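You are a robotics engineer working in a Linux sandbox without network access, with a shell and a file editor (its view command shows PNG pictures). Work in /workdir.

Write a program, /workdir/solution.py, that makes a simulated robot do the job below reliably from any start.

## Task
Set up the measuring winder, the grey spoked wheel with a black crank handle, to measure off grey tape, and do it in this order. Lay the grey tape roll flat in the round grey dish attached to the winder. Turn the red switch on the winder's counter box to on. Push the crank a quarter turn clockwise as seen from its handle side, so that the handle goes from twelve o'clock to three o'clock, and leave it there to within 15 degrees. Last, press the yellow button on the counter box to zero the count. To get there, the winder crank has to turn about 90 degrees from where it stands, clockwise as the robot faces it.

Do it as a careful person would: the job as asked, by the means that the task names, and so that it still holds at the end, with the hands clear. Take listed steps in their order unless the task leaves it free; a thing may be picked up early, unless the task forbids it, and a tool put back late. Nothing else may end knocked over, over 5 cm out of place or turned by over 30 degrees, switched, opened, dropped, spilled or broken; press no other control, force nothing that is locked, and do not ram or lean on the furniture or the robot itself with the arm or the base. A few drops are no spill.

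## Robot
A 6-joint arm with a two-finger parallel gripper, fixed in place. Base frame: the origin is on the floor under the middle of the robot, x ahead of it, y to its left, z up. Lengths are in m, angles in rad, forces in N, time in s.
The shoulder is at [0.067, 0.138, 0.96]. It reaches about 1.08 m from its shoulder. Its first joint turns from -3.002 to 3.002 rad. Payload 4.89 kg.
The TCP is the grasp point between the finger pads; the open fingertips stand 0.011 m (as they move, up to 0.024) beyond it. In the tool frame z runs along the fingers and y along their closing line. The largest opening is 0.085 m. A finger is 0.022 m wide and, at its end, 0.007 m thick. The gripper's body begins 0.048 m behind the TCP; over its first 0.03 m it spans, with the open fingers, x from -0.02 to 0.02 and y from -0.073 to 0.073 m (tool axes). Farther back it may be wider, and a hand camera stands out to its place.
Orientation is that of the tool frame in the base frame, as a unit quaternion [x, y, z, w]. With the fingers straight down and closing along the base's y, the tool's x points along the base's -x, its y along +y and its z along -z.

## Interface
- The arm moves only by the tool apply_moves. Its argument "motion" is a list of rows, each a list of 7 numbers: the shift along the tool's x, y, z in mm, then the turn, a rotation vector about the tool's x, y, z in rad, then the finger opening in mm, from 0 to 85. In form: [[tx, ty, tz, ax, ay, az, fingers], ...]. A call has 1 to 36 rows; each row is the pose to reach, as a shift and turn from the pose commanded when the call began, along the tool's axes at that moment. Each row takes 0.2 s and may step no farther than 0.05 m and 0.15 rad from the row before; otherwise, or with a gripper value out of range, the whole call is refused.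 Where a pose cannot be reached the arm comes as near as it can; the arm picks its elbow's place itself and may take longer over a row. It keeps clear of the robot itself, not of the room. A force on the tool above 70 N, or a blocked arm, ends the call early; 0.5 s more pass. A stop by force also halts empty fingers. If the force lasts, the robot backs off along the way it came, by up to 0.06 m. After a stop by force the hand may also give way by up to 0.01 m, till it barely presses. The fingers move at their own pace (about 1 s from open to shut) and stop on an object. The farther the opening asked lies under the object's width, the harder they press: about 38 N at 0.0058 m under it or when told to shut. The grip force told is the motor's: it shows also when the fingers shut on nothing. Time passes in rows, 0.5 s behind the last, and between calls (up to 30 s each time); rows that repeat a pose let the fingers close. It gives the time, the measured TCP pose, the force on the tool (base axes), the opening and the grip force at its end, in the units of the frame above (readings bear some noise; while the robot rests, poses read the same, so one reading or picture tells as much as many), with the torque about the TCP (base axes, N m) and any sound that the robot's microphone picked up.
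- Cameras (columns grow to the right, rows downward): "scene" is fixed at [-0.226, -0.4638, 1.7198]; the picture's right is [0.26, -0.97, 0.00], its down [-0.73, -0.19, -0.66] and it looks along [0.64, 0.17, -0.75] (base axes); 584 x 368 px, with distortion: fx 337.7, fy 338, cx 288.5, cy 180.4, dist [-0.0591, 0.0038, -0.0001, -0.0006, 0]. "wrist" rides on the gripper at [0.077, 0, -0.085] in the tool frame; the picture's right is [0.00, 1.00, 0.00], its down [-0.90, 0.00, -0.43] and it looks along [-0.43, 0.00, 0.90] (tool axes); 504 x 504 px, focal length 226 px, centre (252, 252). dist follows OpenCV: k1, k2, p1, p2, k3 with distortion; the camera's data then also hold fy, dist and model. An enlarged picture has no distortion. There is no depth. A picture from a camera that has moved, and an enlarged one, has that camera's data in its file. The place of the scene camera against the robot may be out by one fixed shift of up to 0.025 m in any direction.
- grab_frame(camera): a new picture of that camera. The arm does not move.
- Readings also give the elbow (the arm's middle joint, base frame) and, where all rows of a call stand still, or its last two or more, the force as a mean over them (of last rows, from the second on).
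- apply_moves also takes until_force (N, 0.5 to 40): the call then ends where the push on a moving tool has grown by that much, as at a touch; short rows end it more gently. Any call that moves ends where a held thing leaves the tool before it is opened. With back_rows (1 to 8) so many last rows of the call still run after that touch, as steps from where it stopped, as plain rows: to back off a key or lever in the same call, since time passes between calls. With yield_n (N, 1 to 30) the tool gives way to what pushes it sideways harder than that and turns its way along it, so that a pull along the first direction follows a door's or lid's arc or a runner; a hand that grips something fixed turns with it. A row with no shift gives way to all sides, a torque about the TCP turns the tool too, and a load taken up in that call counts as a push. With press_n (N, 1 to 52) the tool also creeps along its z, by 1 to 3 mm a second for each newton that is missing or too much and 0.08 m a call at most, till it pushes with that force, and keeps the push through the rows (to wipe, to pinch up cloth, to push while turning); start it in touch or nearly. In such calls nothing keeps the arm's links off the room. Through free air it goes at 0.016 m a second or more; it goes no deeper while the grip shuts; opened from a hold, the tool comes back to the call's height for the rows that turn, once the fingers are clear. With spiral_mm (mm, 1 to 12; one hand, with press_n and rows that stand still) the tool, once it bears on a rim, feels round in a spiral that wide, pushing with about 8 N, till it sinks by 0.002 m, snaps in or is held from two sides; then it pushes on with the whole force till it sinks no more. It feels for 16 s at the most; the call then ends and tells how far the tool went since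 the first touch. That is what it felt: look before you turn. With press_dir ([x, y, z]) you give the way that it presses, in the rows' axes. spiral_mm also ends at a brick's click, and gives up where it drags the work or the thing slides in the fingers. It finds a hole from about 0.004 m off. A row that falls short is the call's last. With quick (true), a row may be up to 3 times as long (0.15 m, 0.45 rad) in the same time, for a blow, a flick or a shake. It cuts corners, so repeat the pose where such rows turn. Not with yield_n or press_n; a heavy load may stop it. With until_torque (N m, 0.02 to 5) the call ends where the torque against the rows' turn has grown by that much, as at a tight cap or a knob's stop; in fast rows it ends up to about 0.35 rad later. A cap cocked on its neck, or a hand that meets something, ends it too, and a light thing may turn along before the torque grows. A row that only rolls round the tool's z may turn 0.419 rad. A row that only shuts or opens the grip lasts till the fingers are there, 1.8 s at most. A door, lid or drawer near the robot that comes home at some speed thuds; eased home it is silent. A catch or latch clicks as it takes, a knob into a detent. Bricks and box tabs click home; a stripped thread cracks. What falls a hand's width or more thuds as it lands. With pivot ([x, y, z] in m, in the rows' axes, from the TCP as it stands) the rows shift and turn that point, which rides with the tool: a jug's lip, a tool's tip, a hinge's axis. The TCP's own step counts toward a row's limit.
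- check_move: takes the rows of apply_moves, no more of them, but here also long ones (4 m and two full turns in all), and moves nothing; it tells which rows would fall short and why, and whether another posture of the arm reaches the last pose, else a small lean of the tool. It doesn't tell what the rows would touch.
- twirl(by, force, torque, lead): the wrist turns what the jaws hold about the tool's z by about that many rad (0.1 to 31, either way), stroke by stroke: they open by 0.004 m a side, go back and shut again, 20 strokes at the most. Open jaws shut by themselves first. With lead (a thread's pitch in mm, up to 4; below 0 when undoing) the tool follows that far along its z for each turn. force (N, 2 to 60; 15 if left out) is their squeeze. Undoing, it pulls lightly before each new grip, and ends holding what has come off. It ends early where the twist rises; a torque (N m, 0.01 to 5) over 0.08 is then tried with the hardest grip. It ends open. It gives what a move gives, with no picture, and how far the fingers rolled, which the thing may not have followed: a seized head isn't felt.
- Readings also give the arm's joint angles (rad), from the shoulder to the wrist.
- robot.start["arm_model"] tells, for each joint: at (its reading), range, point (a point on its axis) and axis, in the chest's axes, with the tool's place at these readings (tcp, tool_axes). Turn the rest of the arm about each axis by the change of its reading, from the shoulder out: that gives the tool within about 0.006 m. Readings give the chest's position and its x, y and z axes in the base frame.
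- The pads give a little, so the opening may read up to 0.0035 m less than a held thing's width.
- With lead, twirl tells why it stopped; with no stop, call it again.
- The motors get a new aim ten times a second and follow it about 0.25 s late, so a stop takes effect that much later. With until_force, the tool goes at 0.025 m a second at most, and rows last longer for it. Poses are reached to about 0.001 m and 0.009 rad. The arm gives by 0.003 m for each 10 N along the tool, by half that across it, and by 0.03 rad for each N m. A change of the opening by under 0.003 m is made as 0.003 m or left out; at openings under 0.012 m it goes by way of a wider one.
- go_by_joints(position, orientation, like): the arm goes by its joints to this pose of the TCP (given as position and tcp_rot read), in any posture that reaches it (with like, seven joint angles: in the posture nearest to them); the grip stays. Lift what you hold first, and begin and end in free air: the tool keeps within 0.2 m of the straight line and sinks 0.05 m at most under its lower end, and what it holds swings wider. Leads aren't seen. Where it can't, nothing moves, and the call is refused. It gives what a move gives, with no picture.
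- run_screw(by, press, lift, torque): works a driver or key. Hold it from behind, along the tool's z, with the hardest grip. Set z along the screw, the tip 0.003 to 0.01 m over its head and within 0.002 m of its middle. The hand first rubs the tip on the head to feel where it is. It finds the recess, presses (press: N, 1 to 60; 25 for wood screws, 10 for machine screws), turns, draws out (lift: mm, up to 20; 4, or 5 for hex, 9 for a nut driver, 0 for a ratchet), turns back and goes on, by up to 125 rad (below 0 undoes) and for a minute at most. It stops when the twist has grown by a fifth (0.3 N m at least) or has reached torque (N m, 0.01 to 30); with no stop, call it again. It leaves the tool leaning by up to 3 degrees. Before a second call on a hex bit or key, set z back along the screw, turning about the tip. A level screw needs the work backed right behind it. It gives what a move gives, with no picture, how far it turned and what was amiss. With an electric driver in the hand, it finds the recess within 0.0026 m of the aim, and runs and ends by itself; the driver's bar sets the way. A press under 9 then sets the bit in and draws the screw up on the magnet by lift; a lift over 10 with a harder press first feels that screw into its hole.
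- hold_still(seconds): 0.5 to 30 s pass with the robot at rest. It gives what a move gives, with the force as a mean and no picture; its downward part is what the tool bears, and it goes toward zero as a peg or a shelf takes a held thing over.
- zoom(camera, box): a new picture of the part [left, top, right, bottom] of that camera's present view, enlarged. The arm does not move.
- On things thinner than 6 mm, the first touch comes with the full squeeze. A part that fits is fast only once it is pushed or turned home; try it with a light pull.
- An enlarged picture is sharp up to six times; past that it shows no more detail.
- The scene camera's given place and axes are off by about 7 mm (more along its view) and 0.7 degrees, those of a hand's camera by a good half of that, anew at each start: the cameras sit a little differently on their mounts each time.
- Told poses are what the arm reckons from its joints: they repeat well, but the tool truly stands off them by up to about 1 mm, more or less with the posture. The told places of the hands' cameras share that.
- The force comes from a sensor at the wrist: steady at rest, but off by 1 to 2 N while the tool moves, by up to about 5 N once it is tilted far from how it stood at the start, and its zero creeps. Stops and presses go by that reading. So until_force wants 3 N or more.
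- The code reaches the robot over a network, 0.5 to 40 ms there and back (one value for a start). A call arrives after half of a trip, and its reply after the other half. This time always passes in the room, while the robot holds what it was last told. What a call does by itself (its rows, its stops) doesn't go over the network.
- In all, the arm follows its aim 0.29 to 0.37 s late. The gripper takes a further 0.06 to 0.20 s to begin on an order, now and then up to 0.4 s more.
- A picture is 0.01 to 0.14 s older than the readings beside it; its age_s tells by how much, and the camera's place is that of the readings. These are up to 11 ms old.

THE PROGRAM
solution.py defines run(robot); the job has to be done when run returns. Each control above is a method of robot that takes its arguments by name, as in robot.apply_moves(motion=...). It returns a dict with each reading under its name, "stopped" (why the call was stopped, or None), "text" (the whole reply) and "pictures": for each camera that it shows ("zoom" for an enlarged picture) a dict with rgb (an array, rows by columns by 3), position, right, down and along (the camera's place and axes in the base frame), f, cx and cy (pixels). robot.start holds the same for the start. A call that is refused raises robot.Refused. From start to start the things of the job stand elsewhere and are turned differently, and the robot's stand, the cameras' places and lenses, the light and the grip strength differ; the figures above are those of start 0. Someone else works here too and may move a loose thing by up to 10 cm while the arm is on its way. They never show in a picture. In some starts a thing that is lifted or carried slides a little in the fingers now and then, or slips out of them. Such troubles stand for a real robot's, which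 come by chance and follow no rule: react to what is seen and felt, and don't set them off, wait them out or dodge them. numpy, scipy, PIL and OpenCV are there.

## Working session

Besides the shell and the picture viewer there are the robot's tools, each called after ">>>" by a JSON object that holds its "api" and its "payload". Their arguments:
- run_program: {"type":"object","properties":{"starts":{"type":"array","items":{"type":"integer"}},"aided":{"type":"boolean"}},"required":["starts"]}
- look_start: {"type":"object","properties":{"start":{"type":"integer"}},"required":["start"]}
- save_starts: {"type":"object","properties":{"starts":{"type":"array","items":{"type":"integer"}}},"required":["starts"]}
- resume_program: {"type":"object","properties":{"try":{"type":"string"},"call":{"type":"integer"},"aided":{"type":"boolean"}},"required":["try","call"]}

Start 0 reads:
t: 0.0
position: [0.4607, 0.1136, 1.2774]
tcp_rot: [0.0, 1.0, 0.0, 0.0]
force: [0.0, 0.0, 0.0]
moment: [0.0, 0.0, 0.0]
width: 0.085
grip_force: 0.0
joint angles: [-0.051, -0.169, 0.0, 1.374, 1.204, 1.571, -0.051]
elbow: [-0.0107, 0.0108, 1.379]
chest position: [-0.0, 0.0001, 0.96]
chest axes: [[1.0, 0.0, 0.0], [0.0, 1.0, 0.0], [0.0, 0.0, 1.0]]
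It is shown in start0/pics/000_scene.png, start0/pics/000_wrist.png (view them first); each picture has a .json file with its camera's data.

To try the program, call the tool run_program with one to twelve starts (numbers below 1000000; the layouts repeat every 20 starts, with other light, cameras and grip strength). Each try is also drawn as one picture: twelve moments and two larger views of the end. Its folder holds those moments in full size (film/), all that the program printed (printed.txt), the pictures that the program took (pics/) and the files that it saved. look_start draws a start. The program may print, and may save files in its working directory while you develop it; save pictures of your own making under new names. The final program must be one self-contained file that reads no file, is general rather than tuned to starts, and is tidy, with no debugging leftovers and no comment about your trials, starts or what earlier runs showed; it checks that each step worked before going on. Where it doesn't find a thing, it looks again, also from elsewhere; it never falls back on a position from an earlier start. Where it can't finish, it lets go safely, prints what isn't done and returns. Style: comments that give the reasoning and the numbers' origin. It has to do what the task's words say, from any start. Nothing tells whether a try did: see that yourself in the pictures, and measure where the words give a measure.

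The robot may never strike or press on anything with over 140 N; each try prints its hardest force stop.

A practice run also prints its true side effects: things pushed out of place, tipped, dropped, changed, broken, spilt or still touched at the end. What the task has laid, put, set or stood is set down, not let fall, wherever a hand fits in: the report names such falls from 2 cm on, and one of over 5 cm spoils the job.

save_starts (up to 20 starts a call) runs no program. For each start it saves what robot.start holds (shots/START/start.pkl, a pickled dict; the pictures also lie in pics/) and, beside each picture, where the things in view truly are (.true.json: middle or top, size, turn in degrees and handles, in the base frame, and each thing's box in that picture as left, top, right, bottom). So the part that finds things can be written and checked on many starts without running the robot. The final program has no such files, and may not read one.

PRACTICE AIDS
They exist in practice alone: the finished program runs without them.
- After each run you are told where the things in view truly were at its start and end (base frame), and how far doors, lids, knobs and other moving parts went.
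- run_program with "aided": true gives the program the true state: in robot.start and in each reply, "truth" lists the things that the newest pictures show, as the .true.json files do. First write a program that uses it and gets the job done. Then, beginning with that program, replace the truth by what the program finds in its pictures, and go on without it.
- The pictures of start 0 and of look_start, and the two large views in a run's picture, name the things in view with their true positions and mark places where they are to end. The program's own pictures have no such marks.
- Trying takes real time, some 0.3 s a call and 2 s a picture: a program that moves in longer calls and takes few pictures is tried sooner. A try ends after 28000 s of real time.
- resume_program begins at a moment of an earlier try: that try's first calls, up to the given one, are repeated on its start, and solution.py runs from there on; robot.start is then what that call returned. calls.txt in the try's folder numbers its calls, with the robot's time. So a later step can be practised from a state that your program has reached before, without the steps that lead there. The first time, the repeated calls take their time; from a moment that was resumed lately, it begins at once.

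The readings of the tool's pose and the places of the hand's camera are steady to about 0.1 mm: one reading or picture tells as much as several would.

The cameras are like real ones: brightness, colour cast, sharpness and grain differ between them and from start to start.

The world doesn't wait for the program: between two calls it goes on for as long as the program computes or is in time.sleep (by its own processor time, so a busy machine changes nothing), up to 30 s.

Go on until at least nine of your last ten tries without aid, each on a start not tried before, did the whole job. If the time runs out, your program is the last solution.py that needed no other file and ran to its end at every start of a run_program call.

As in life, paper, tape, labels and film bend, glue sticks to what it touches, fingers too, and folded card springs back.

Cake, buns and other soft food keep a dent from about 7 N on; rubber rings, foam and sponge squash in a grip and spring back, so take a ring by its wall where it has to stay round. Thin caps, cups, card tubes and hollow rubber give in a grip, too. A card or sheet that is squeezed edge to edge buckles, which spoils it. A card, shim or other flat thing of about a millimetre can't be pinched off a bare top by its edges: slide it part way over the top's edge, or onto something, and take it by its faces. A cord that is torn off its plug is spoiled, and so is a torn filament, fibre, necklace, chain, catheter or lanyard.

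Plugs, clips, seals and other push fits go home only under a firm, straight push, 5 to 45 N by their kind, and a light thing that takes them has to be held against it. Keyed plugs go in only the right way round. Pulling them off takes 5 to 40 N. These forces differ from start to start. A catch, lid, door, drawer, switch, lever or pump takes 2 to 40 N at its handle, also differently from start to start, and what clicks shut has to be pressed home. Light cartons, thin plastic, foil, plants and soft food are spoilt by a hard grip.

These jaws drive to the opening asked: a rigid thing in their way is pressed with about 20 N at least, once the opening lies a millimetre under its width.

```bash
cd /workdir; ls -laR . | head -50; cat start0/pics/*.json; nproc; free -g; python3 -V; python3 -c "import numpy, scipy, cv2; print(numpy.__version__, scipy.__version__, cv2.__version__)"
```

```text
.:
total 16
drwxr-xr-x  4 agent agent 4096 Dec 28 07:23 .
drwxr-xr-x 22 root  root  4096 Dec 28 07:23 ..
drwxr-xr-x  2 agent agent 4096 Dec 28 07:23 pics
drwxr-xr-x  3 agent agent 4096 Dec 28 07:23 start0

./pics:
total 8
drwxr-xr-x 2 agent agent 4096 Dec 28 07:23 .
drwxr-xr-x 4 agent agent 4096 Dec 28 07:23 ..

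./start0:
total 12
drwxr-xr-x 3 agent agent 4096 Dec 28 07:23 .
drwxr-xr-x 4 agent agent 4096 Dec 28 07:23 ..
drwxr-xr-x 2 agent agent 4096 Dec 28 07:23 pics

./start0/pics:
total 680
drwxr-xr-x 2 agent agent   4096 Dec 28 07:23 .
drwxr-xr-x 3 agent agent   4096 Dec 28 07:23 ..
-rw-r--r-- 1 agent agent    277 Jan  1  1970 000_scene.json
-rw-r--r-- 1 agent agent 351374 Jan  1  1970 000_scene.png
-rw-r--r-- 1 agent agent    195 Jan  1  1970 000_wrist.json
-rw-r--r-- 1 agent agent 327613 Jan  1  1970 000_wrist.png
{"position": [-0.226, -0.4638, 1.7198], "right": [0.2586, -0.966, 0.0], "down": [-0.727, -0.1946, -0.6585], "along": [0.6361, 0.1703, -0.7526], "f": 337.7, "cx": 288.5, "cy": 180.4, "fy": 338.0, "dist": [-0.0591, 0.0038, -0.0001, -0.0006, 0], "model": "radial", "age_s": 0.044}{"position": [0.3839, 0.1136, 1.3614], "right": [0.0002, 1.0, 0.0004], "down": [0.9026, -0.0004, 0.4304], "along": [0.4304, 0.0002, -0.9026], "f": 226.0, "cx": 252.0, "cy": 252.0, "age_s": 0.019}2
               total        used        free      shared  buff/cache   available
Mem:               3           0           3           0           0           3
Swap:              0           0           0
Python 3.13.15
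2.3.5 1.16.1 4.12.0
```

View /workdir/start0/pics/000_scene.png

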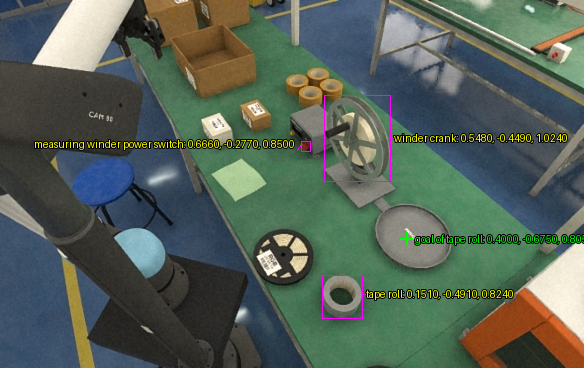

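View /workdir/start0/pics/000_wrist.png

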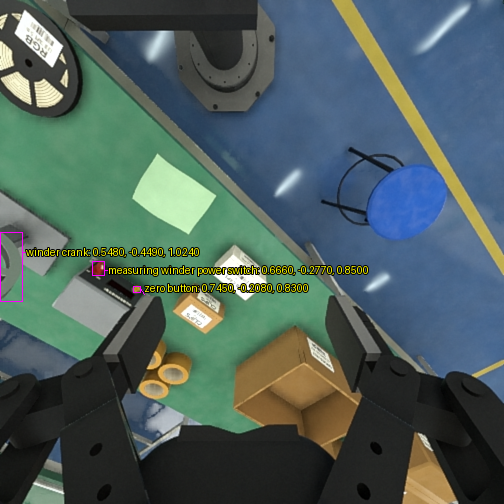

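>>> {"api": "save_starts", "payload": {"starts": [0,1,2,3,4,5,6,7,8,9,10,11,12,13,14,15,16,17,18,19]}}

```text
shots/0: start.pkl, pics/000_scene.true.json, pics/000_wrist.true.json
shots/1: start.pkl, pics/000_scene.true.json, pics/000_wrist.true.json
shots/2: start.pkl, pics/000_scene.true.json, pics/000_wrist.true.json
shots/3: start.pkl, pics/000_scene.true.json, pics/000_wrist.true.json
shots/4: start.pkl, pics/000_scene.true.json, pics/000_wrist.true.json
shots/5: start.pkl, pics/000_scene.true.json, pics/000_wrist.true.json
shots/6: start.pkl, pics/000_scene.true.json, pics/000_wrist.true.json
shots/7: start.pkl, pics/000_scene.true.json, pics/000_wrist.true.json
shots/8: start.pkl, pics/000_scene.true.json, pics/000_wrist.true.json
shots/9: start.pkl, pics/000_scene.true.json, pics/000_wrist.true.json
shots/10: start.pkl, pics/000_scene.true.json, pics/000_wrist.true.json
shots/11: start.pkl, pics/000_scene.true.json, pics/000_wrist.true.json
shots/12: start.pkl, pics/000_scene.true.json, pics/000_wrist.true.json
shots/13: start.pkl, pics/000_scene.true.json, pics/000_wrist.true.json
shots/14: start.pkl, pics/000_scene.true.json, pics/000_wrist.true.json
shots/15: start.pkl, pics/000_scene.true.json, pics/000_wrist.true.json
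shots/16: start.pkl, pics/000_scene.true.json, pics/000_wrist.true.json
shots/17: start.pkl, pics/000_scene.true.json, pics/000_wrist.true.json
shots/18: start.pkl, pics/000_scene.true.json, pics/000_wrist.true.json
shots/19: start.pkl, pics/000_scene.true.json, pics/000_wrist.true.json
```

```bash
cd /workdir; ls -R shots/0; cat shots/0/pics/*.true.json; python3 -c "
import pickle
d=pickle.load(open('shots/0/start.pkl','rb'))
for k,v in d.items():
    if k=='pictures':
        for c,p in v.items():
            print(c,{a:(b if a!='rgb' else b.shape) for a,b in p.items()})
    else: print(k,v)
"
```

```text
shots/0:
pics
start.pkl

shots/0/pics:
000_scene.json
000_scene.png
000_scene.true.json
000_wrist.json
000_wrist.png
000_wrist.true.json
{"time_s": 0.0, "things": [{"name": "tape roll", "centre": [0.151, -0.491, 0.824], "size": [0.1, 0.095, 0.048], "yaw": -23.0, "tilt": 0, "foot_top_z": [0.8, 0.848], "box": [322, 275, 362, 318]}, {"name": "pay-off dish", "top": [0.4, -0.675, 0.805], "size": [0.196, 0.196], "yaw": -135.0}, {"name": "measuring winder power switch", "centre": [0.666, -0.277, 0.85], "handles": [[0.662, -0.273, 0.85]], "moves": "turns", "axis": [0.71, -0.71, 0.0], "pivot": [0.675, -0.286, 0.85], "now": 0.0, "shut_open": [0.0, 70.0], "box": [301, 141, 310, 151]}, {"name": "winder crank", "centre": [0.548, -0.449, 1.024], "handles": [[0.495, -0.396, 1.09]], "moves": "turns", "axis": [0.71, -0.71, 0.0], "pivot": [0.544, -0.445, 1.02], "now": 0.0, "shut_open": [0.0, 360.0], "box": [324, 95, 390, 181]}, {"name": "zero button", "centre": [0.745, -0.208, 0.83], "handles": [[0.742, -0.204, 0.83]], "moves": "slides", "axis": [0.71, -0.71, 0.0], "now": -0.0, "shut_open": [0.0, 0.004]}]}{"time_s": 0.0, "things": [{"name": "tape roll", "centre": [0.151, -0.491, 0.824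], "size": [0.1, 0.095, 0.048], "yaw": -23.0, "tilt": 0, "foot_top_z": [0.8, 0.848]}, {"name": "pay-off dish", "top": [0.4, -0.675, 0.805], "size": [0.196, 0.196], "yaw": -135.0}, {"name": "measuring winder power switch", "centre": [0.666, -0.277, 0.85], "handles": [[0.662, -0.273, 0.85]], "moves": "turns", "axis": [0.71, -0.71, 0.0], "pivot": [0.675, -0.286, 0.85], "now": 0.0, "shut_open": [0.0, 70.0], "box": [92, 261, 104, 275]}, {"name": "winder crank", "centre": [0.548, -0.449, 1.024], "handles": [[0.495, -0.396, 1.09]], "moves": "turns", "axis": [0.71, -0.71, 0.0], "pivot": [0.544, -0.445, 1.02], "now": 0.0, "shut_open": [0.0, 360.0], "box": [0, 232, 22, 301]}, {"name": "zero button", "centre": [0.745, -0.208, 0.83], "handles": [[0.742, -0.204, 0.83]], "moves": "slides", "axis": [0.71, -0.71, 0.0], "now": -0.0, "shut_open": [0.0, 0.004], "box": [133, 286, 140, 292]}]}stopped None
text t: 0.0
position: [0.4607, 0.1136, 1.2774]
tcp_rot: [0.0, 1.0, 0.0, 0.0]
force: [0.0, 0.0, 0.0]
moment: [0.0, 0.0, 0.0]
width: 0.085
grip_force: 0.0
joint angles: [-0.051, -0.169, 0.0, 1.374, 1.204, 1.571, -0.051]
elbow: [-0.0107, 0.0108, 1.379]
chest position: [-0.0, 0.0001, 0.96]
chest axes: [[1.0, 0.0, 0.0], [0.0, 1.0, 0.0], [0.0, 0.0, 1.0]]
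t 0.0
position [0.4607, 0.1136, 1.2774]
tcp_rot [0.0, 1.0, 0.0, 0.0]
force [0.0, 0.0, 0.0]
moment [0.0, 0.0, 0.0]
width 0.085
grip_force 0.0
joint angles [-0.051, -0.169, 0.0, 1.374, 1.204, 1.571, -0.051]
elbow [-0.0107, 0.0108, 1.379]
chest position [-0.0, 0.0001, 0.96]
chest axes [[1.0, 0.0, 0.0], [0.0, 1.0, 0.0], [0.0, 0.0, 1.0]]
scene {'position': array([-0.226 , -0.4638,  1.7198]), 'right': array([ 0.2586, -0.966 ,  0.    ]), 'down': array([-0.727 , -0.1946, -0.6585]), 'along': array([ 0.6361,  0.1703, -0.7526]), 'f': 337.7, 'cx': 288.5, 'cy': 180.4, 'fy': 338.0, 'dist': array([-0.0591,  0.0038, -0.0001, -0.0006,  0.    ]), 'model': 'radial', 'age_s': 0.044, 'rgb': (368, 584, 3)}
wrist {'position': array([0.3839, 0.1136, 1.3614]), 'right': array([2.e-04, 1.e+00, 4.e-04]), 'down': array([ 9.026e-01, -4.000e-04,  4.304e-01]), 'along': array([ 4.304e-01,  2.000e-04, -9.026e-01]), 'f': 226.0, 'cx': 252.0, 'cy': 252.0, 'age_s': 0.019, 'rgb': (504, 504, 3)}
arm_model {'at': [-0.05044, -0.16965, 0.0, 1.3741, 1.2041, 1.57132, -0.05027], 'range': [[-2.96706, 2.96706], [-1.65806, 1.95477], [0.0, 0.0], [0.03491, 2.86234], [-1.15192, 4.76475], [-2.96706, 2.96706], [-3.05433, 3.05433]], 'point': [[0.06, 0.0, 0.0], [0.067, 0.1378, 0.0], [0.067, 0.1378, 0.0], [-0.0113, 0.0106, 0.4189], [0.3542, -0.0079, 0.5593], [0.3606, 0.119, 0.5593], [0.4605, 0.1139, 0.4592]], 'axis': [[0.0, 0.0, 1.0], [0.0504, 0.9987, 0.0], [0.0, 0.0, 0.0], [0.0504, 0.9987, 0.0], [-0.0504, -0.9987, 0.0], [-0.9987, 0.0504, 0.0005], [-0.0005, -0.0005, -1.0]], 'slides': [False, False, False, False, False, False, False], 'tcp': [0.4604, 0.1138, 0.3172], 'tool_axes': [[-1.0, 0.0002, 0.0005], [0.0002, 1.0, -0.0005], [-0.0005, -0.0005, -1.0]]}
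```

```bash
cd /workdir; mkdir -p dev; python3 -c "
import pickle,numpy as np
from PIL import Image,ImageDraw
for g in range(2):
  ims=[]
  W=Image.new('RGB',(584*3,368*4))
  for i in range(10):
    s=g*10+i
    d=pickle.load(open(f'shots/{s}/start.pkl','rb'))
    im=Image.fromarray(d['pictures']['scene']['rgb']); ImageDraw.Draw(im).text((5,5),str(s),fill='yellow')
    print(s,im.size,d['pictures']['scene']['position'],d['position'],d['tcp_rot'])
    W.paste(im,((i%3)*584,(i//3)*368))
  W.save(f'dev/m{g}.png')
"
```

```text
0 (584, 368) [-0.226  -0.4638  1.7198] [0.4607, 0.1136, 1.2774] [0.0, 1.0, 0.0, 0.0]
1 (584, 368) [0.5735 0.0972 1.7211] [0.2135, -0.3847, 1.2453] [0.0, 1.0, 0.0, 0.0]
2 (584, 368) [-0.2391 -0.6808  1.4962] [0.3164, -0.3528, 1.3186] [0.0, 1.0, 0.0, 0.0]
3 (584, 368) [0.5996 0.1996 1.5739] [0.3161, -0.3141, 1.2212] [0.0, 1.0, 0.0, 0.0]
4 (584, 368) [0.0501 0.5203 2.1013] [0.505, -0.2429, 1.2328] [0.0, 1.0, -0.001, 0.001]
5 (584, 368) [0.5601 0.1577 1.7109] [0.2643, -0.2842, 1.2784] [0.0, 1.0, 0.0, 0.0]
6 (584, 368) [-0.1278 -0.6862  1.7351] [0.1426, -0.4557, 1.1999] [0.0, 1.0, 0.001, 0.0]
7 (584, 368) [0.6932 0.191  2.0576] [0.1251, -0.5256, 1.2003] [0.0, 1.0, -0.001, 0.0]
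8 (584, 368) [-0.1382 -0.9396  1.5217] [0.4102, -0.2377, 1.2567] [0.001, 1.0, 0.0, -0.001]
9 (584, 368) [-0.3724 -0.7087  1.5668] [0.2249, -0.3163, 1.311] [0.001, 1.0, -0.001, 0.0]
10 (584, 368) [-0.3484 -0.54    1.592 ] [0.198, -0.4306, 1.2966] [0.0, 1.0, 0.0, 0.0]
11 (584, 368) [ 0.011  -0.6479  1.7615] [0.4672, -0.0822, 1.2243] [0.0, 1.0, -0.001, 0.001]
12 (584, 368) [0.5255 0.2954 1.6675] [0.353, -0.3167, 1.2993] [0.0, 1.0, 0.0, 0.0]
13 (584, 368) [0.6797 0.2677 1.5345] [0.3713, -0.1128, 1.3178] [0.0, 1.0, 0.0, 0.0]
14 (584, 368) [0.786  0.3409 1.5829] [0.3749, 0.1, 1.3162] [-0.001, 1.0, 0.0, 0.0]
15 (584, 368) [-0.136  -0.7977  1.6945] [0.3477, -0.3229, 1.289] [0.0, 1.0, -0.001, 0.0]
16 (584, 368) [-0.0862 -0.6869  1.7236] [0.485, -0.0232, 1.2569] [0.0, 1.0, 0.0, 0.0]
17 (584, 368) [-0.2188 -0.7373  1.6375] [0.3069, -0.2374, 1.3285] [0.0, 1.0, 0.001, -0.001]
18 (584, 368) [0.6243 0.0877 1.7533] [0.2347, -0.4123, 1.244] [0.0, 1.0, 0.0, 0.0]
19 (584, 368) [-0.0621 -0.5865  1.7964] [0.3709, -0.1128, 1.3015] [-0.001, 1.0, 0.0, -0.001]
```

View /workdir/dev/m0.png

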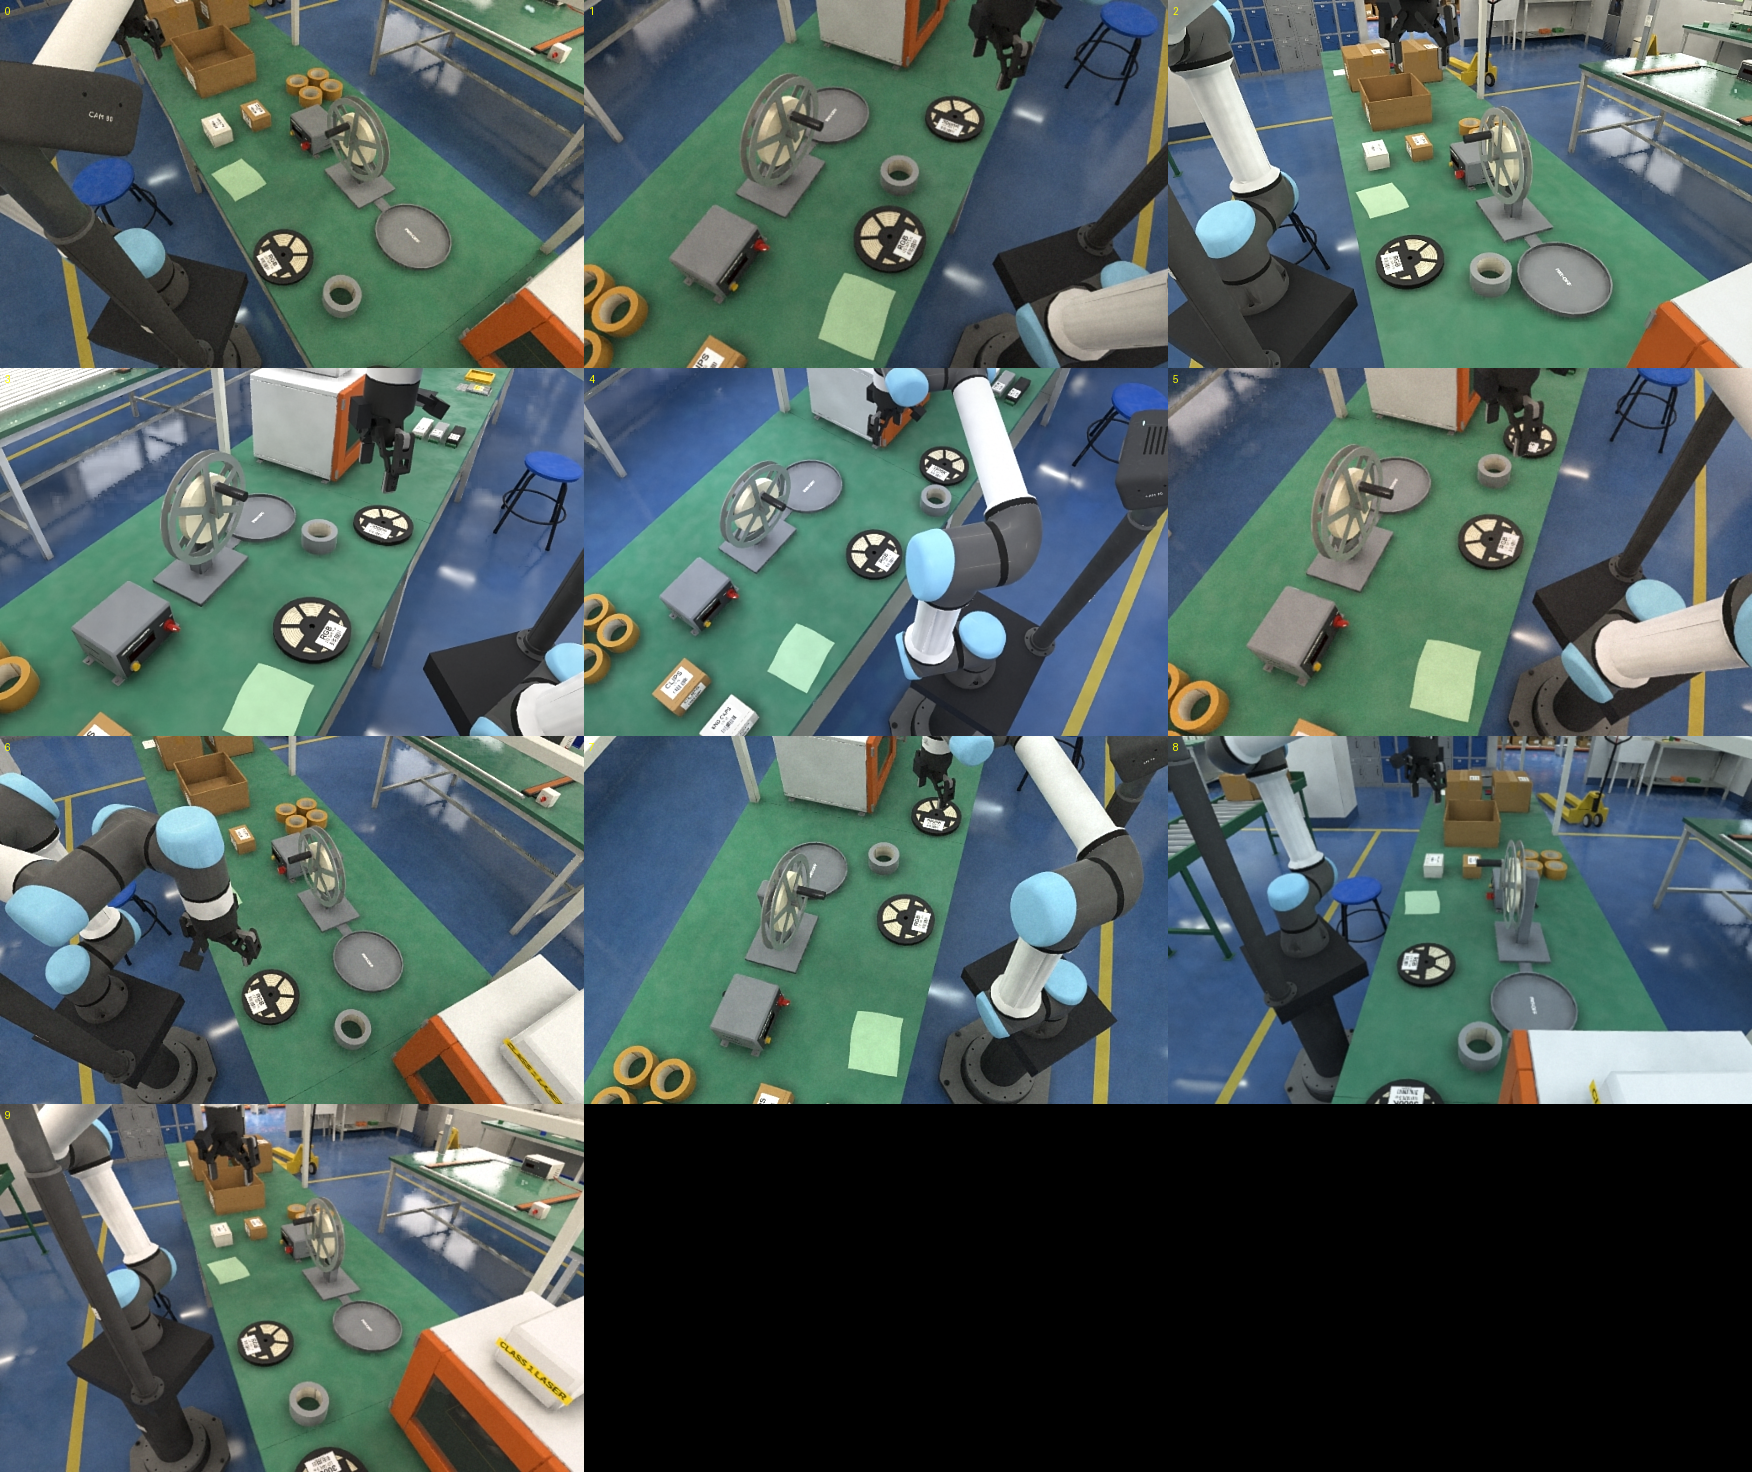

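View /workdir/dev/m1.png

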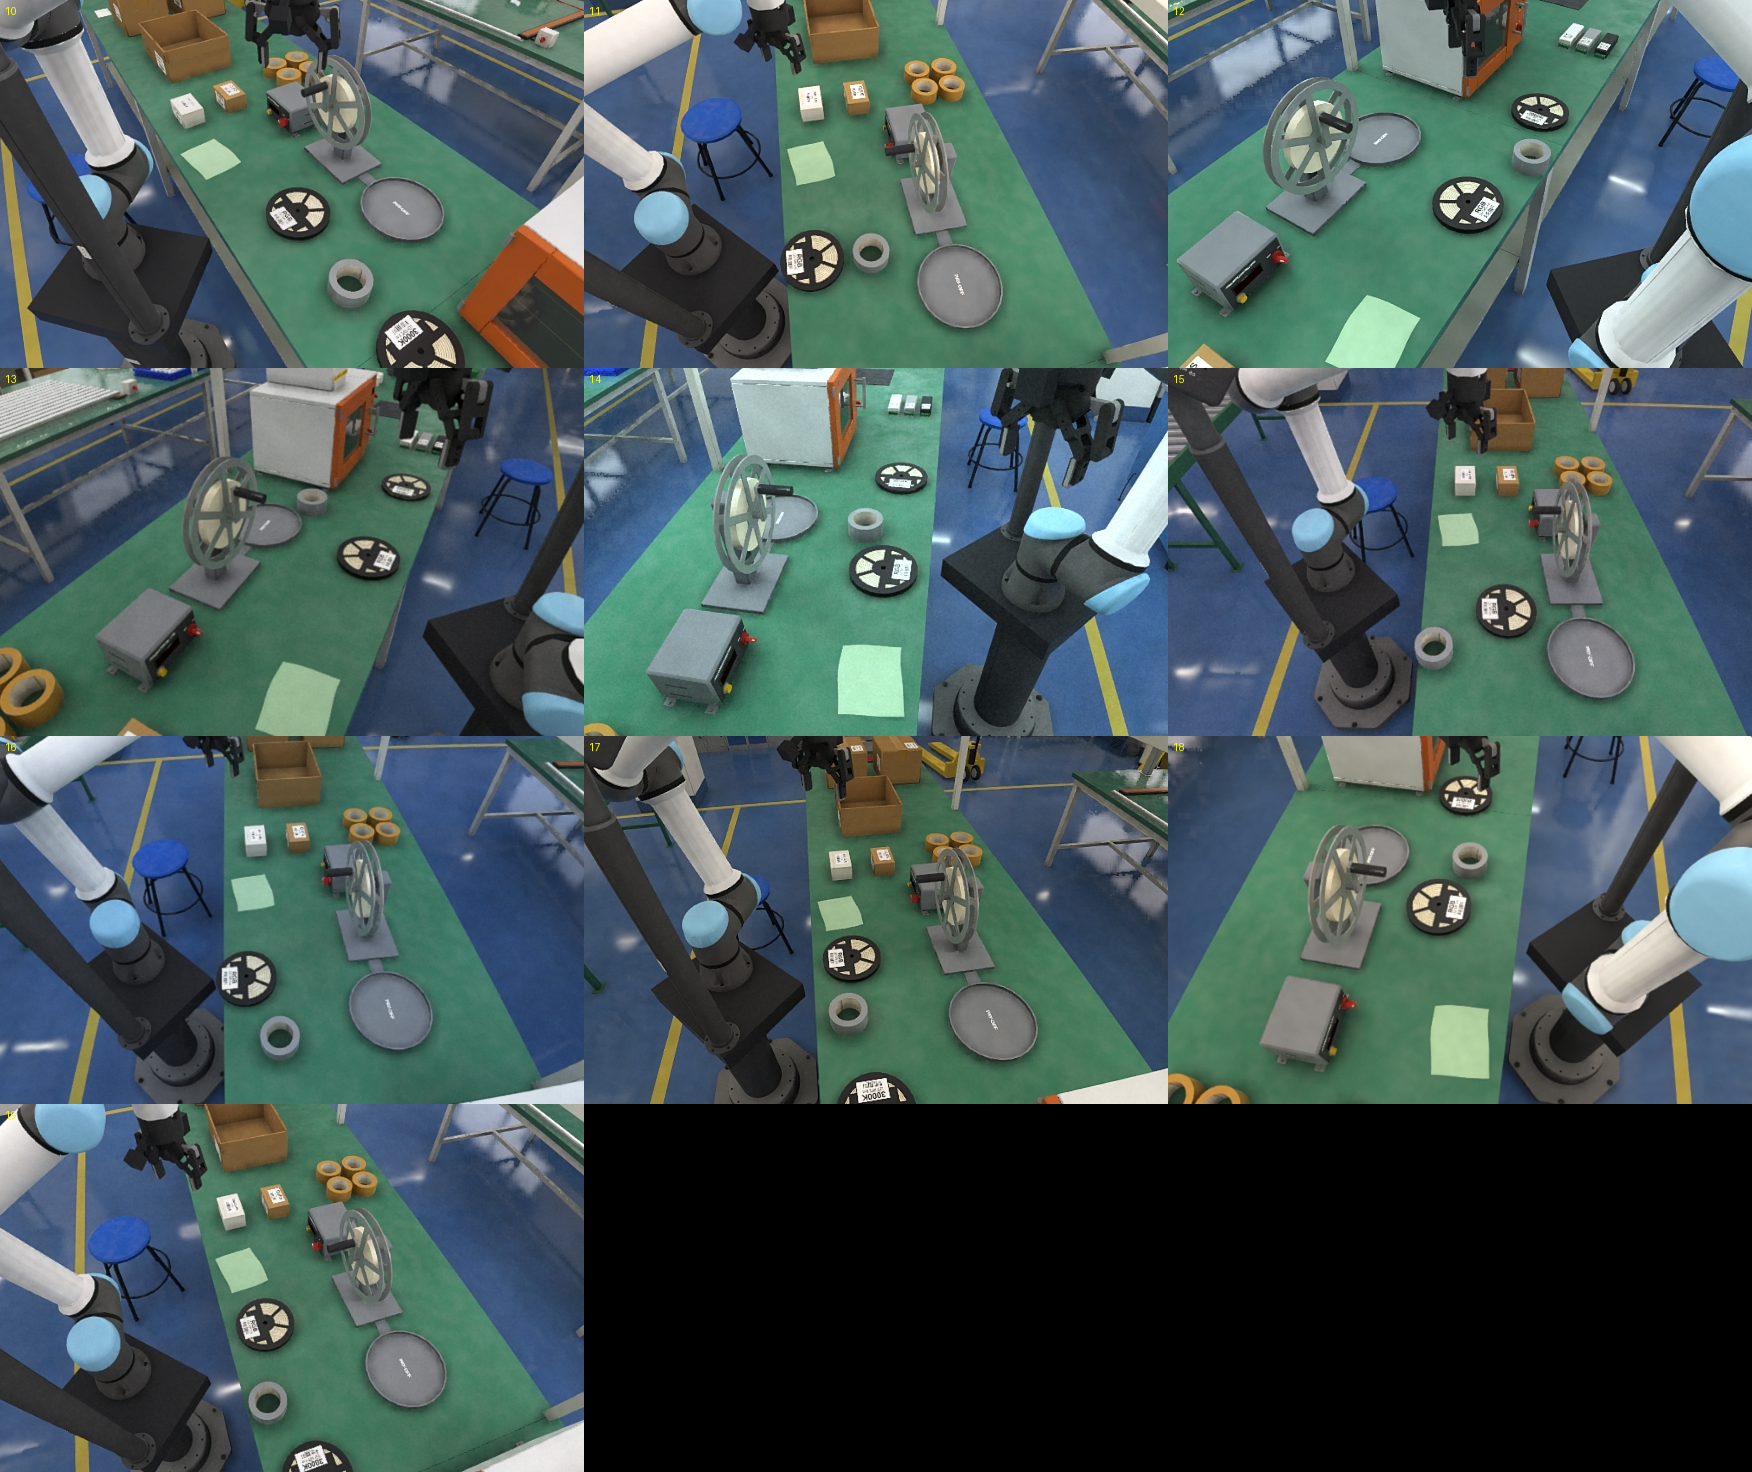

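```bash
cd /workdir; python3 -c "
import json,numpy as np
np.set_printoptions(precision=3,suppress=True,linewidth=200)
for s in range(20):
    T={}
    for c in ['scene','wrist']:
      for t in json.load(open(f'shots/{s}/pics/000_{c}.true.json'))['things']: T[t['name']]=t
    cr=T['winder crank']; sw=T['measuring winder power switch']; b=T['zero button']; d=T['pay-off dish']; r=T['tape roll']
    yaw=np.radians(d['yaw']); 
    a=np.array(cr['axis']); ang=np.arctan2(a[1],a[0]); 
    ang=yaw+np.pi/2
    R=np.array([[np.cos(ang),np.sin(ang),0],[-np.sin(ang),np.cos(ang),0],[0,0,1]])
    o=np.array(cr['pivot'])
    f=lambda p:R@(np.array(p)-o)
    print(s,o,round(np.degrees(ang)),a,'h',f(cr['handles'][0]),'sw',f(sw['pivot']),f(sw['handles'][0]),'b',f(b['handles'][0]),'d',f(d['top']),d['size'],'r',f(r['centre']),r['centre'],r['size'],r['tilt'], cr['now'],sw['now'],sw['shut_open'], set(T)-{'winder crank','measuring winder power switch','zero button','pay-off dish','tape roll'})
"
```

```text
0 [ 0.544 -0.445  1.02 ] -45 [ 0.71 -0.71  0.  ] h [-0.069 -0.     0.07 ] sw [-0.02   0.205 -0.17 ] [-0.038  0.205 -0.17 ] b [-0.03  0.31 -0.19] d [ 0.061 -0.264 -0.215] [0.196, 0.196] r [-0.245 -0.31  -0.196] [0.151, -0.491, 0.824] [0.1, 0.095, 0.048] 0 0.0 0.0 [0.0, 70.0] set()
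1 [ 0.58  -0.552  1.02 ] -45 [ 0.71 -0.71  0.  ] h [-0.071  0.     0.07 ] sw [-0.021  0.206 -0.17 ] [-0.04   0.205 -0.17 ] b [-0.032  0.31  -0.19 ] d [ 0.059 -0.264 -0.215] [0.196, 0.196] r [-0.226 -0.141 -0.196] [0.321, -0.492, 0.824] [0.1, 0.095, 0.048] 0 0.0 0.0 [0.0, 70.0] set()Traceback (most recent call last):
  File "<string>", line 8, in <module>
    cr=T['winder crank']; sw=T['measuring winder power switch']; b=T['zero button']; d=T['pay-off dish']; r=T['tape roll']
                                                                   ~^^^^^^^^^^^^^^^
KeyError: 'zero button'
```

```bash
cd /workdir; python3 -c "
import json,numpy as np,pickle
np.set_printoptions(precision=3,suppress=True,linewidth=200)
for s in range(20):
    T={}
    for c in ['scene','wrist']:
      for t in json.load(open(f'shots/{s}/pics/000_{c}.true.json'))['things']: T[t['name']]=t
    cr=T['winder crank']; sw=T.get('measuring winder power switch'); b=T.get('zero button'); d=T['pay-off dish']; r=T['tape roll']
    yaw=np.radians(d['yaw']); 
    a=np.array(cr['axis']); ang=np.arctan2(a[1],a[0]); 
    ang=yaw+np.pi/2
    R=np.array([[np.cos(ang),np.sin(ang),0],[-np.sin(ang),np.cos(ang),0],[0,0,1]])
    o=np.array(cr['pivot'])
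    f=lambda p:R@(np.array(p)-o)
    print(s,o,round(np.degrees(ang)),'base',f([0,0,0])[:2],'h',f(cr['handles'][0]),'sw',sw and f(sw['pivot']),'b',b and f(b['handles'][0]),'d',f(d['top']),'r',f(r['centre']),r['centre'],r['size'],r['tilt'], cr['now'],sw and sw['now'], set(T)-{'winder crank','measuring winder power switch','zero button','pay-off dish','tape roll'})
for s in range(20):
    d=pickle.load(open(f'shots/{s}/start.pkl','rb'))
    print(s,d['joint angles'],d['chest position'],d['arm_model']['point'][1],d['pictures']['scene']['f'],d['pictures']['wrist']['f'],d['pictures']['wrist'].get('dist'))
"
```

```text
0 [ 0.544 -0.445  1.02 ] -45 base [-0.699 -0.07 ] h [-0.069 -0.     0.07 ] sw [-0.02   0.205 -0.17 ] b [-0.03  0.31 -0.19] d [ 0.061 -0.264 -0.215] r [-0.245 -0.31  -0.196] [0.151, -0.491, 0.824] [0.1, 0.095, 0.048] 0 0.0 0.0 set()
1 [ 0.58  -0.552  1.02 ] -45 base [-0.8  -0.02] h [-0.071  0.     0.07 ] sw [-0.021  0.206 -0.17 ] b [-0.032  0.31  -0.19 ] d [ 0.059 -0.264 -0.215] r [-0.226 -0.141 -0.196] [0.321, -0.492, 0.824] [0.1, 0.095, 0.048] 0 0.0 0.0 set()
2 [ 0.544 -0.445  1.02 ] -45 base [-0.699 -0.07 ] h [-0.069 -0.     0.07 ] sw [-0.02   0.205 -0.17 ] b None d [ 0.061 -0.264 -0.215] r [-0.112 -0.205 -0.196] [0.32, -0.511, 0.824] [0.1, 0.095, 0.048] 0 0.0 0.0 set()
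3 [ 0.58  -0.552  1.02 ] -45 base [-0.8  -0.02] h [-0.071  0.     0.07 ] sw [-0.021  0.206 -0.17 ] b [-0.032  0.31  -0.19 ] d [ 0.059 -0.264 -0.215] r [-0.151 -0.259 -0.196] [0.29, -0.628, 0.824] [0.1, 0.095, 0.048] 0 0.0 0.0 {'tape reel'}
4 [0.75 0.02 1.02] 0 base [-0.75 -0.02] h [-0.07  0.    0.07] sw [-0.02   0.205 -0.17 ] b [-0.031  0.31  -0.19 ] d [ 0.06  -0.265 -0.215] r [-0.338 -0.445 -0.196] [0.412, -0.425, 0.824] [0.1, 0.095, 0.048] 0 0.0 0.0 {'tape reel'}
5 [ 0.509 -0.481  1.02 ] -45 base [-0.7  -0.02] h [-0.07   0.001  0.07 ] sw [-0.02   0.205 -0.17 ] b [-0.031  0.31  -0.19 ] d [ 0.06  -0.265 -0.215] r [-0.215 -0.407 -0.196] [0.069, -0.617, 0.824] [0.1, 0.095, 0.048] 0 0.0 0.0 set()
6 [ 0.615 -0.516  1.02 ] -45 base [-0.8  -0.07] h [-0.069 -0.     0.07 ] sw [-0.02   0.205 -0.17 ] b None d [ 0.06  -0.265 -0.215] r [-0.117 -0.441 -0.196] [0.221, -0.745, 0.824] [0.1, 0.095, 0.048] 0 0.0 0.0 {'tape reel'}
7 [ 0.544 -0.516  1.02 ] -45 base [-0.75 -0.02] h [-0.069 -0.     0.07 ] sw [-0.02   0.205 -0.17 ] b [-0.03  0.31 -0.19] d [ 0.061 -0.264 -0.215] r [-0.155 -0.363 -0.196] [0.178, -0.663, 0.824] [0.1, 0.095, 0.048] 0 0.0 0.0 {'tape reel'}
8 [ 0.544 -0.445  1.02 ] -45 base [-0.699 -0.07 ] h [-0.069 -0.     0.07 ] sw [-0.02   0.205 -0.17 ] b None d [ 0.061 -0.264 -0.215] r [-0.087 -0.402 -0.196] [0.198, -0.668, 0.824] [0.1, 0.095, 0.048] 0 0.0 0.0 set()
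9 [ 0.544 -0.445  1.02 ] -45 base [-0.699 -0.07 ] h [-0.069 -0.     0.07 ] sw [-0.02   0.205 -0.17 ] b None d [ 0.061 -0.264 -0.215] r [-0.247 -0.463 -0.196] [0.042, -0.598, 0.824] [0.1, 0.095, 0.048] 0 0.0 0.0 set()
10 [ 0.509 -0.481  1.02 ] -45 base [-0.7  -0.02] h [-0.07   0.001  0.07 ] sw [-0.02   0.205 -0.17 ] b None d [ 0.06  -0.265 -0.215] r [-0.218 -0.372 -0.196] [0.092, -0.59, 0.824] [0.1, 0.095, 0.048] 0 0.0 0.0 set()
11 [ 0.544 -0.445  1.02 ] -45 base [-0.699 -0.07 ] h [-0.069 -0.     0.07 ] sw [-0.02   0.205 -0.17 ] b [-0.03  0.31 -0.19] d [ 0.061 -0.264 -0.215] r [-0.159 -0.138 -0.196] [0.334, -0.43, 0.824] [0.1, 0.095, 0.048] 0 0.0 0.0 {'wiping cloth'}
12 [ 0.615 -0.516  1.02 ] -45 base [-0.8  -0.07] h [-0.069 -0.     0.07 ] sw [-0.02   0.205 -0.17 ] b [-0.031  0.31  -0.19 ] d [ 0.06  -0.265 -0.215] r [-0.349 -0.4   -0.196] [0.086, -0.552, 0.824] [0.1, 0.095, 0.048] 0 0.0 0.0 set()
13 [ 0.58  -0.481  1.02 ] -45 base [-0.75 -0.07] h [-0.071  0.     0.07 ] sw [-0.02   0.205 -0.17 ] b [-0.031  0.31  -0.19 ] d [ 0.06  -0.265 -0.215] r [-0.028 -0.427 -0.196] [0.258, -0.763, 0.824] [0.1, 0.095, 0.048] 0 0.0 0.0 set()
14 [ 0.58 -0.41  1.02] -45 base [-0.7  -0.12] h [-0.07  -0.001  0.07 ] sw [-0.02   0.205 -0.17 ] b [-0.031  0.31  -0.19 ] d [ 0.06  -0.265 -0.215] r [-0.207 -0.241 -0.196] [0.263, -0.434, 0.824] [0.1, 0.095, 0.048] 0 0.0 0.0 set()
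15 [ 0.544 -0.516  1.02 ] -45 base [-0.75 -0.02] h [-0.069 -0.     0.07 ] sw [-0.02   0.205 -0.17 ] b None d [ 0.061 -0.264 -0.215] r [-0.357 -0.25  -0.196] [0.115, -0.44, 0.824] [0.1, 0.095, 0.048] 0 0.0 0.0 set()
16 [ 0.544 -0.445  1.02 ] -45 base [-0.699 -0.07 ] h [-0.069 -0.     0.07 ] sw [-0.02   0.205 -0.17 ] b [-0.03  0.31 -0.19] d [ 0.061 -0.264 -0.215] r [-0.252 -0.315 -0.196] [0.143, -0.489, 0.824] [0.1, 0.095, 0.048] 0 0.0 0.0 set()
17 [ 0.509 -0.481  1.02 ] -45 base [-0.7  -0.02] h [-0.07   0.001  0.07 ] sw [-0.02   0.205 -0.17 ] b None d [ 0.06  -0.265 -0.215] r [-0.312 -0.196 -0.196] [0.15, -0.399, 0.824] [0.1, 0.095, 0.048] 0 0.0 0.0 set()
18 [ 0.509 -0.481  1.02 ] -45 base [-0.7  -0.02] h [-0.07   0.001  0.07 ] sw [-0.02   0.205 -0.17 ] b [-0.031  0.31  -0.19 ] d [ 0.06  -0.265 -0.215] r [-0.237 -0.279 -0.196] [0.144, -0.511, 0.824] [0.1, 0.095, 0.048] 0 0.0 0.0 {'tape reel'}
19 [ 0.58  -0.481  1.02 ] -45 base [-0.75 -0.07] h [-0.071  0.     0.07 ] sw [-0.02   0.205 -0.17 ] b None d [ 0.06  -0.265 -0.215] r [-0.342 -0.241 -0.196] [0.168, -0.41, 0.824] [0.1, 0.095, 0.048] 0 0.0 0.0 set()
0 [-0.051, -0.169, 0.0, 1.374, 1.204, 1.571, -0.051] [-0.0, 0.0001, 0.96] [0.067, 0.1378, 0.0] 337.7 226.0 None
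1 [-1.52, -0.199, 0.0, 1.484, 1.283, 1.571, -1.52] [0.0, 0.0002, 0.9601] [0.1978, 0.007, 0.0] 410.3 226.0 None
2 [-1.255, -0.082, 0.0, 1.185, 1.103, 1.571, -1.255] [-0.0001, -0.0001, 0.9602] [0.1912, 0.0429, 0.0] 349.1 226.0 None
3 [-1.223, -0.236, 0.0, 1.576, 1.34, 1.571, -1.223] [0.0, -0.0001, 0.96] [0.1898, 0.047, 0.0] 408.6 226.0 None
4 [-0.766, 0.017, 0.0, 1.323, 1.34, 1.571, -0.766] [0.0002, -0.0001, 0.9599] [0.1558, 0.0994, 0.0] 476.3 226.0 None
5 [-1.34, -0.325, 0.0, 1.482, 1.157, 1.571, -1.34] [-0.0001, 0.0, 0.9601] [0.1943, 0.0315, 0.0] 410.6 226.0 None
6 [-1.686, -0.103, 0.0, 1.522, 1.417, 1.571, -1.686] [-0.0002, 0.0001, 0.96] [0.1971, -0.0157, 0.0] 318.3 226.0 None
7 [-1.703, 0.058, 0.0, 1.365, 1.424, 1.571, -1.705] [0.0001, -0.0, 0.9598] [0.1968, -0.0183, 0.0] 476.3 226.0 None
8 [-0.918, -0.168, 0.0, 1.428, 1.258, 1.573, -0.916] [-0.0001, 0.0001, 0.96] [0.1696, 0.0839, 0.0] 324.6 226.0 None
9 [-1.477, -0.276, 0.0, 1.358, 1.084, 1.571, -1.475] [-0.0001, -0.0, 0.96] [0.1974, 0.0131, 0.0] 309.4 226.0 None
10 [-1.562, -0.066, 0.0, 1.23, 1.166, 1.571, -1.562] [-0.0, -0.0002, 0.96] [0.198, 0.0013, 0.0] 363.3 226.0 None
11 [-0.527, -0.209, 0.0, 1.548, 1.34, 1.571, -0.529] [-0.0, 0.0002, 0.9601] [0.1294, 0.1193, 0.0] 349.3 226.0 None
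12 [-1.141, -0.113, 0.0, 1.267, 1.154, 1.571, -1.14] [0.0, 0.0, 0.9601] [0.1854, 0.0575, 0.0] 460.9 226.0 None
13 [-0.764, -0.326, 0.0, 1.368, 1.044, 1.571, -0.764] [-0.0, -0.0001, 0.96] [0.1555, 0.0996, 0.0] 389.1 226.0 None
14 [-0.112, -0.33, 0.0, 1.377, 1.047, 1.571, -0.112] [0.0, 0.0, 0.9598] [0.0753, 0.1371, 0.0] 414.0 226.0 None
15 [-1.157, -0.122, 0.0, 1.302, 1.182, 1.571, -1.157] [0.0001, 0.0001, 0.9601] [0.1864, 0.0554, 0.0] 349.4 226.0 None
16 [-0.375, -0.164, 0.0, 1.424, 1.26, 1.571, -0.375] [0.0001, 0.0001, 0.96] [0.1106, 0.1284, 0.0] 340.0 226.0 None
17 [-1.168, -0.286, 0.0, 1.312, 1.026, 1.571, -1.168] [-0.0001, -0.0001, 0.9602] [0.1869, 0.0542, 0.0] 347.2 226.0 None
18 [-1.473, -0.12, 0.0, 1.421, 1.302, 1.571, -1.475] [0.0001, -0.0001, 0.9601] [0.1974, 0.0134, 0.0] 408.8 226.0 None
19 [-0.764, -0.344, 0.0, 1.428, 1.082, 1.573, -0.766] [-0.0001, 0.0, 0.9602] [0.1554, 0.0997, 0.0] 360.6 226.0 None
```

>>> {"api": "look_start", "payload": {"start": 14}}

```text
t: 0.0
position: [0.3749, 0.1, 1.3162]
tcp_rot: [-0.001, 1.0, 0.0, 0.0]
force: [0.0, 0.0, 0.0]
moment: [0.0, 0.0, 0.0]
width: 0.0853
grip_force: 0.0
joint angles: [-0.112, -0.33, 0.0, 1.377, 1.047, 1.571, -0.112]
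elbow: [-0.0758, 0.022, 1.3618]
chest position: [0.0, 0.0, 0.9598]
chest axes: [[1.0, 0.0, 0.0], [0.0, 1.0, 0.0], [0.0, 0.0, 1.0]]
pictures: runs/002_start14/pics/000_scene.png, runs/002_start14/pics/000_wrist.png
```

View /workdir/runs/002_start14/pics/000_scene.png

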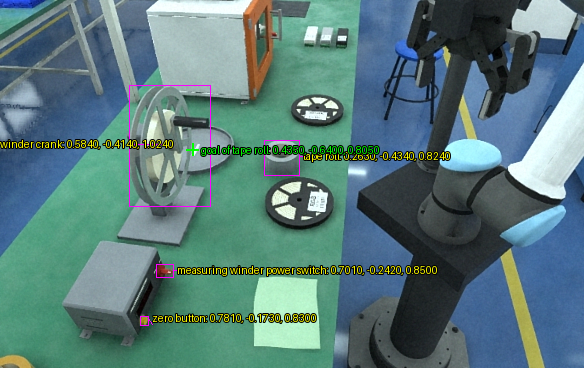

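```bash
cd /workdir; python3 -c "
import pickle,numpy as np
from PIL import Image,ImageDraw
W=Image.new('RGB',(380*5,380*4))
for s in range(20):
    d=pickle.load(open(f'shots/{s}/start.pkl','rb'))
    im=Image.fromarray(d['pictures']['wrist']['rgb']).resize((380,380),Image.LANCZOS); ImageDraw.Draw(im).text((5,5),str(s),fill='yellow')
    W.paste(im,((s%5)*380,(s//5)*380))
W.save(f'dev/w.png')
"; cat shots/3/pics/*scene.true.json; echo; cat shots/11/pics/*.true.json
```

```text
{"time_s": 0.0, "things": [{"name": "tape roll", "centre": [0.29, -0.628, 0.824], "size": [0.1, 0.095, 0.048], "yaw": 32.0, "tilt": 0, "foot_top_z": [0.8, 0.848], "box": [301, 151, 338, 187]}, {"name": "pay-off dish", "top": [0.435, -0.781, 0.805], "size": [0.196, 0.196], "yaw": -135.0}, {"name": "measuring winder power switch", "centre": [0.701, -0.383, 0.85], "handles": [[0.697, -0.379, 0.85]], "moves": "turns", "axis": [0.71, -0.71, 0.0], "pivot": [0.711, -0.392, 0.85], "now": 0.0, "shut_open": [0.0, 70.0], "box": [164, 251, 180, 264]}, {"name": "winder crank", "centre": [0.584, -0.556, 1.024], "handles": [[0.53, -0.502, 1.09]], "moves": "turns", "axis": [0.71, -0.71, 0.0], "pivot": [0.58, -0.552, 1.02], "now": 0.0, "shut_open": [0.0, 360.0], "box": [160, 82, 248, 197]}, {"name": "zero button", "centre": [0.781, -0.314, 0.83], "handles": [[0.777, -0.31, 0.83]], "moves": "slides", "axis": [0.71, -0.71, 0.0], "now": -0.0, "shut_open": [0.0, 0.004], "box": [132, 294, 140, 303]}, {"name": "tape reel", "centre": [0.397, -0.338, 0.808], "size": [0.178, 0.169, 0.016], "yaw": -135.0, "tilt": 0, "foot_top_z": [0.8, 0.816], "box": [273, 229, 351, 296]}]}
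{"time_s": 0.0, "things": [{"name": "tape roll", "centre": [0.334, -0.43, 0.824], "size": [0.1, 0.095, 0.048], "yaw": -135.0, "tilt": 0, "foot_top_z": [0.8, 0.848], "box": [269, 233, 306, 273]}, {"name": "pay-off dish", "top": [0.4, -0.675, 0.805], "size": [0.196, 0.196], "yaw": -135.0}, {"name": "measuring winder power switch", "centre": [0.666, -0.277, 0.85], "handles": [[0.662, -0.273, 0.85]], "moves": "turns", "axis": [0.71, -0.71, 0.0], "pivot": [0.675, -0.286, 0.85], "now": 0.0, "shut_open": [0.0, 70.0], "box": [301, 143, 309, 147]}, {"name": "winder crank", "centre": [0.548, -0.449, 1.024], "handles": [[0.495, -0.396, 1.09]], "moves": "turns", "axis": [0.71, -0.71, 0.0], "pivot": [0.544, -0.445, 1.02], "now": 0.0, "shut_open": [0.0, 360.0], "box": [301, 112, 365, 213]}, {"name": "zero button", "centre": [0.745, -0.208, 0.83], "handles": [[0.742, -0.204, 0.83]], "moves": "slides", "axis": [0.71, -0.71, 0.0], "now": -0.0, "shut_open": [0.0, 0.004]}, {"name": "wiping cloth", "centre": [0.496, -0.075, 0.801], "corners": [[0.397, -0.096, 0.801], [0.497, -0.176, 0.801], [0.592, -0.049, 0.801], [0.492, 0.03, 0.801]], "top_z": 0.802, "own_corners": [[0.492, 0.03, 0.801], [0.397, -0.096, 0.801], [0.497, -0.176, 0.801], [0.592, -0.049, 0.801]], "lies_open": 1.0, "box": [203, 141, 251, 186]}]}{"time_s": 0.0, "things": [{"name": "tape roll", "centre": [0.334, -0.43, 0.824], "size": [0.1, 0.095, 0.048], "yaw": -135.0, "tilt": 0, "foot_top_z": [0.8, 0.848], "box": [17, 67, 97, 137]}, {"name": "pay-off dish", "top": [0.4, -0.675, 0.805], "size": [0.196, 0.196], "yaw": -135.0}, {"name": "measuring winder power switch", "centre": [0.666, -0.277, 0.85], "handles": [[0.662, -0.273, 0.85]], "moves": "turns", "axis": [0.71, -0.71, 0.0], "pivot": [0.675, -0.286, 0.85], "now": 0.0, "shut_open":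 [0.0, 70.0], "box": [162, 264, 176, 279]}, {"name": "winder crank", "centre": [0.548, -0.449, 1.024], "handles": [[0.495, -0.396, 1.09]], "moves": "turns", "axis": [0.71, -0.71, 0.0], "pivot": [0.544, -0.445, 1.02], "now": 0.0, "shut_open": [0.0, 360.0], "box": [0, 200, 100, 353]}, {"name": "zero button", "centre": [0.745, -0.208, 0.83], "handles": [[0.742, -0.204, 0.83]], "moves": "slides", "axis": [0.71, -0.71, 0.0], "now": -0.0, "shut_open": [0.0, 0.004], "box": [201, 291, 208, 297]}, {"name": "wiping cloth", "centre": [0.496, -0.075, 0.801], "corners": [[0.397, -0.096, 0.801], [0.497, -0.176, 0.801], [0.592, -0.049, 0.801], [0.492, 0.03, 0.801]], "top_z": 0.802, "own_corners": [[0.492, 0.03, 0.801], [0.397, -0.096, 0.801], [0.497, -0.176, 0.801], [0.592, -0.049, 0.801]], "lies_open": 1.0, "box": [210, 145, 304, 234]}]}
```

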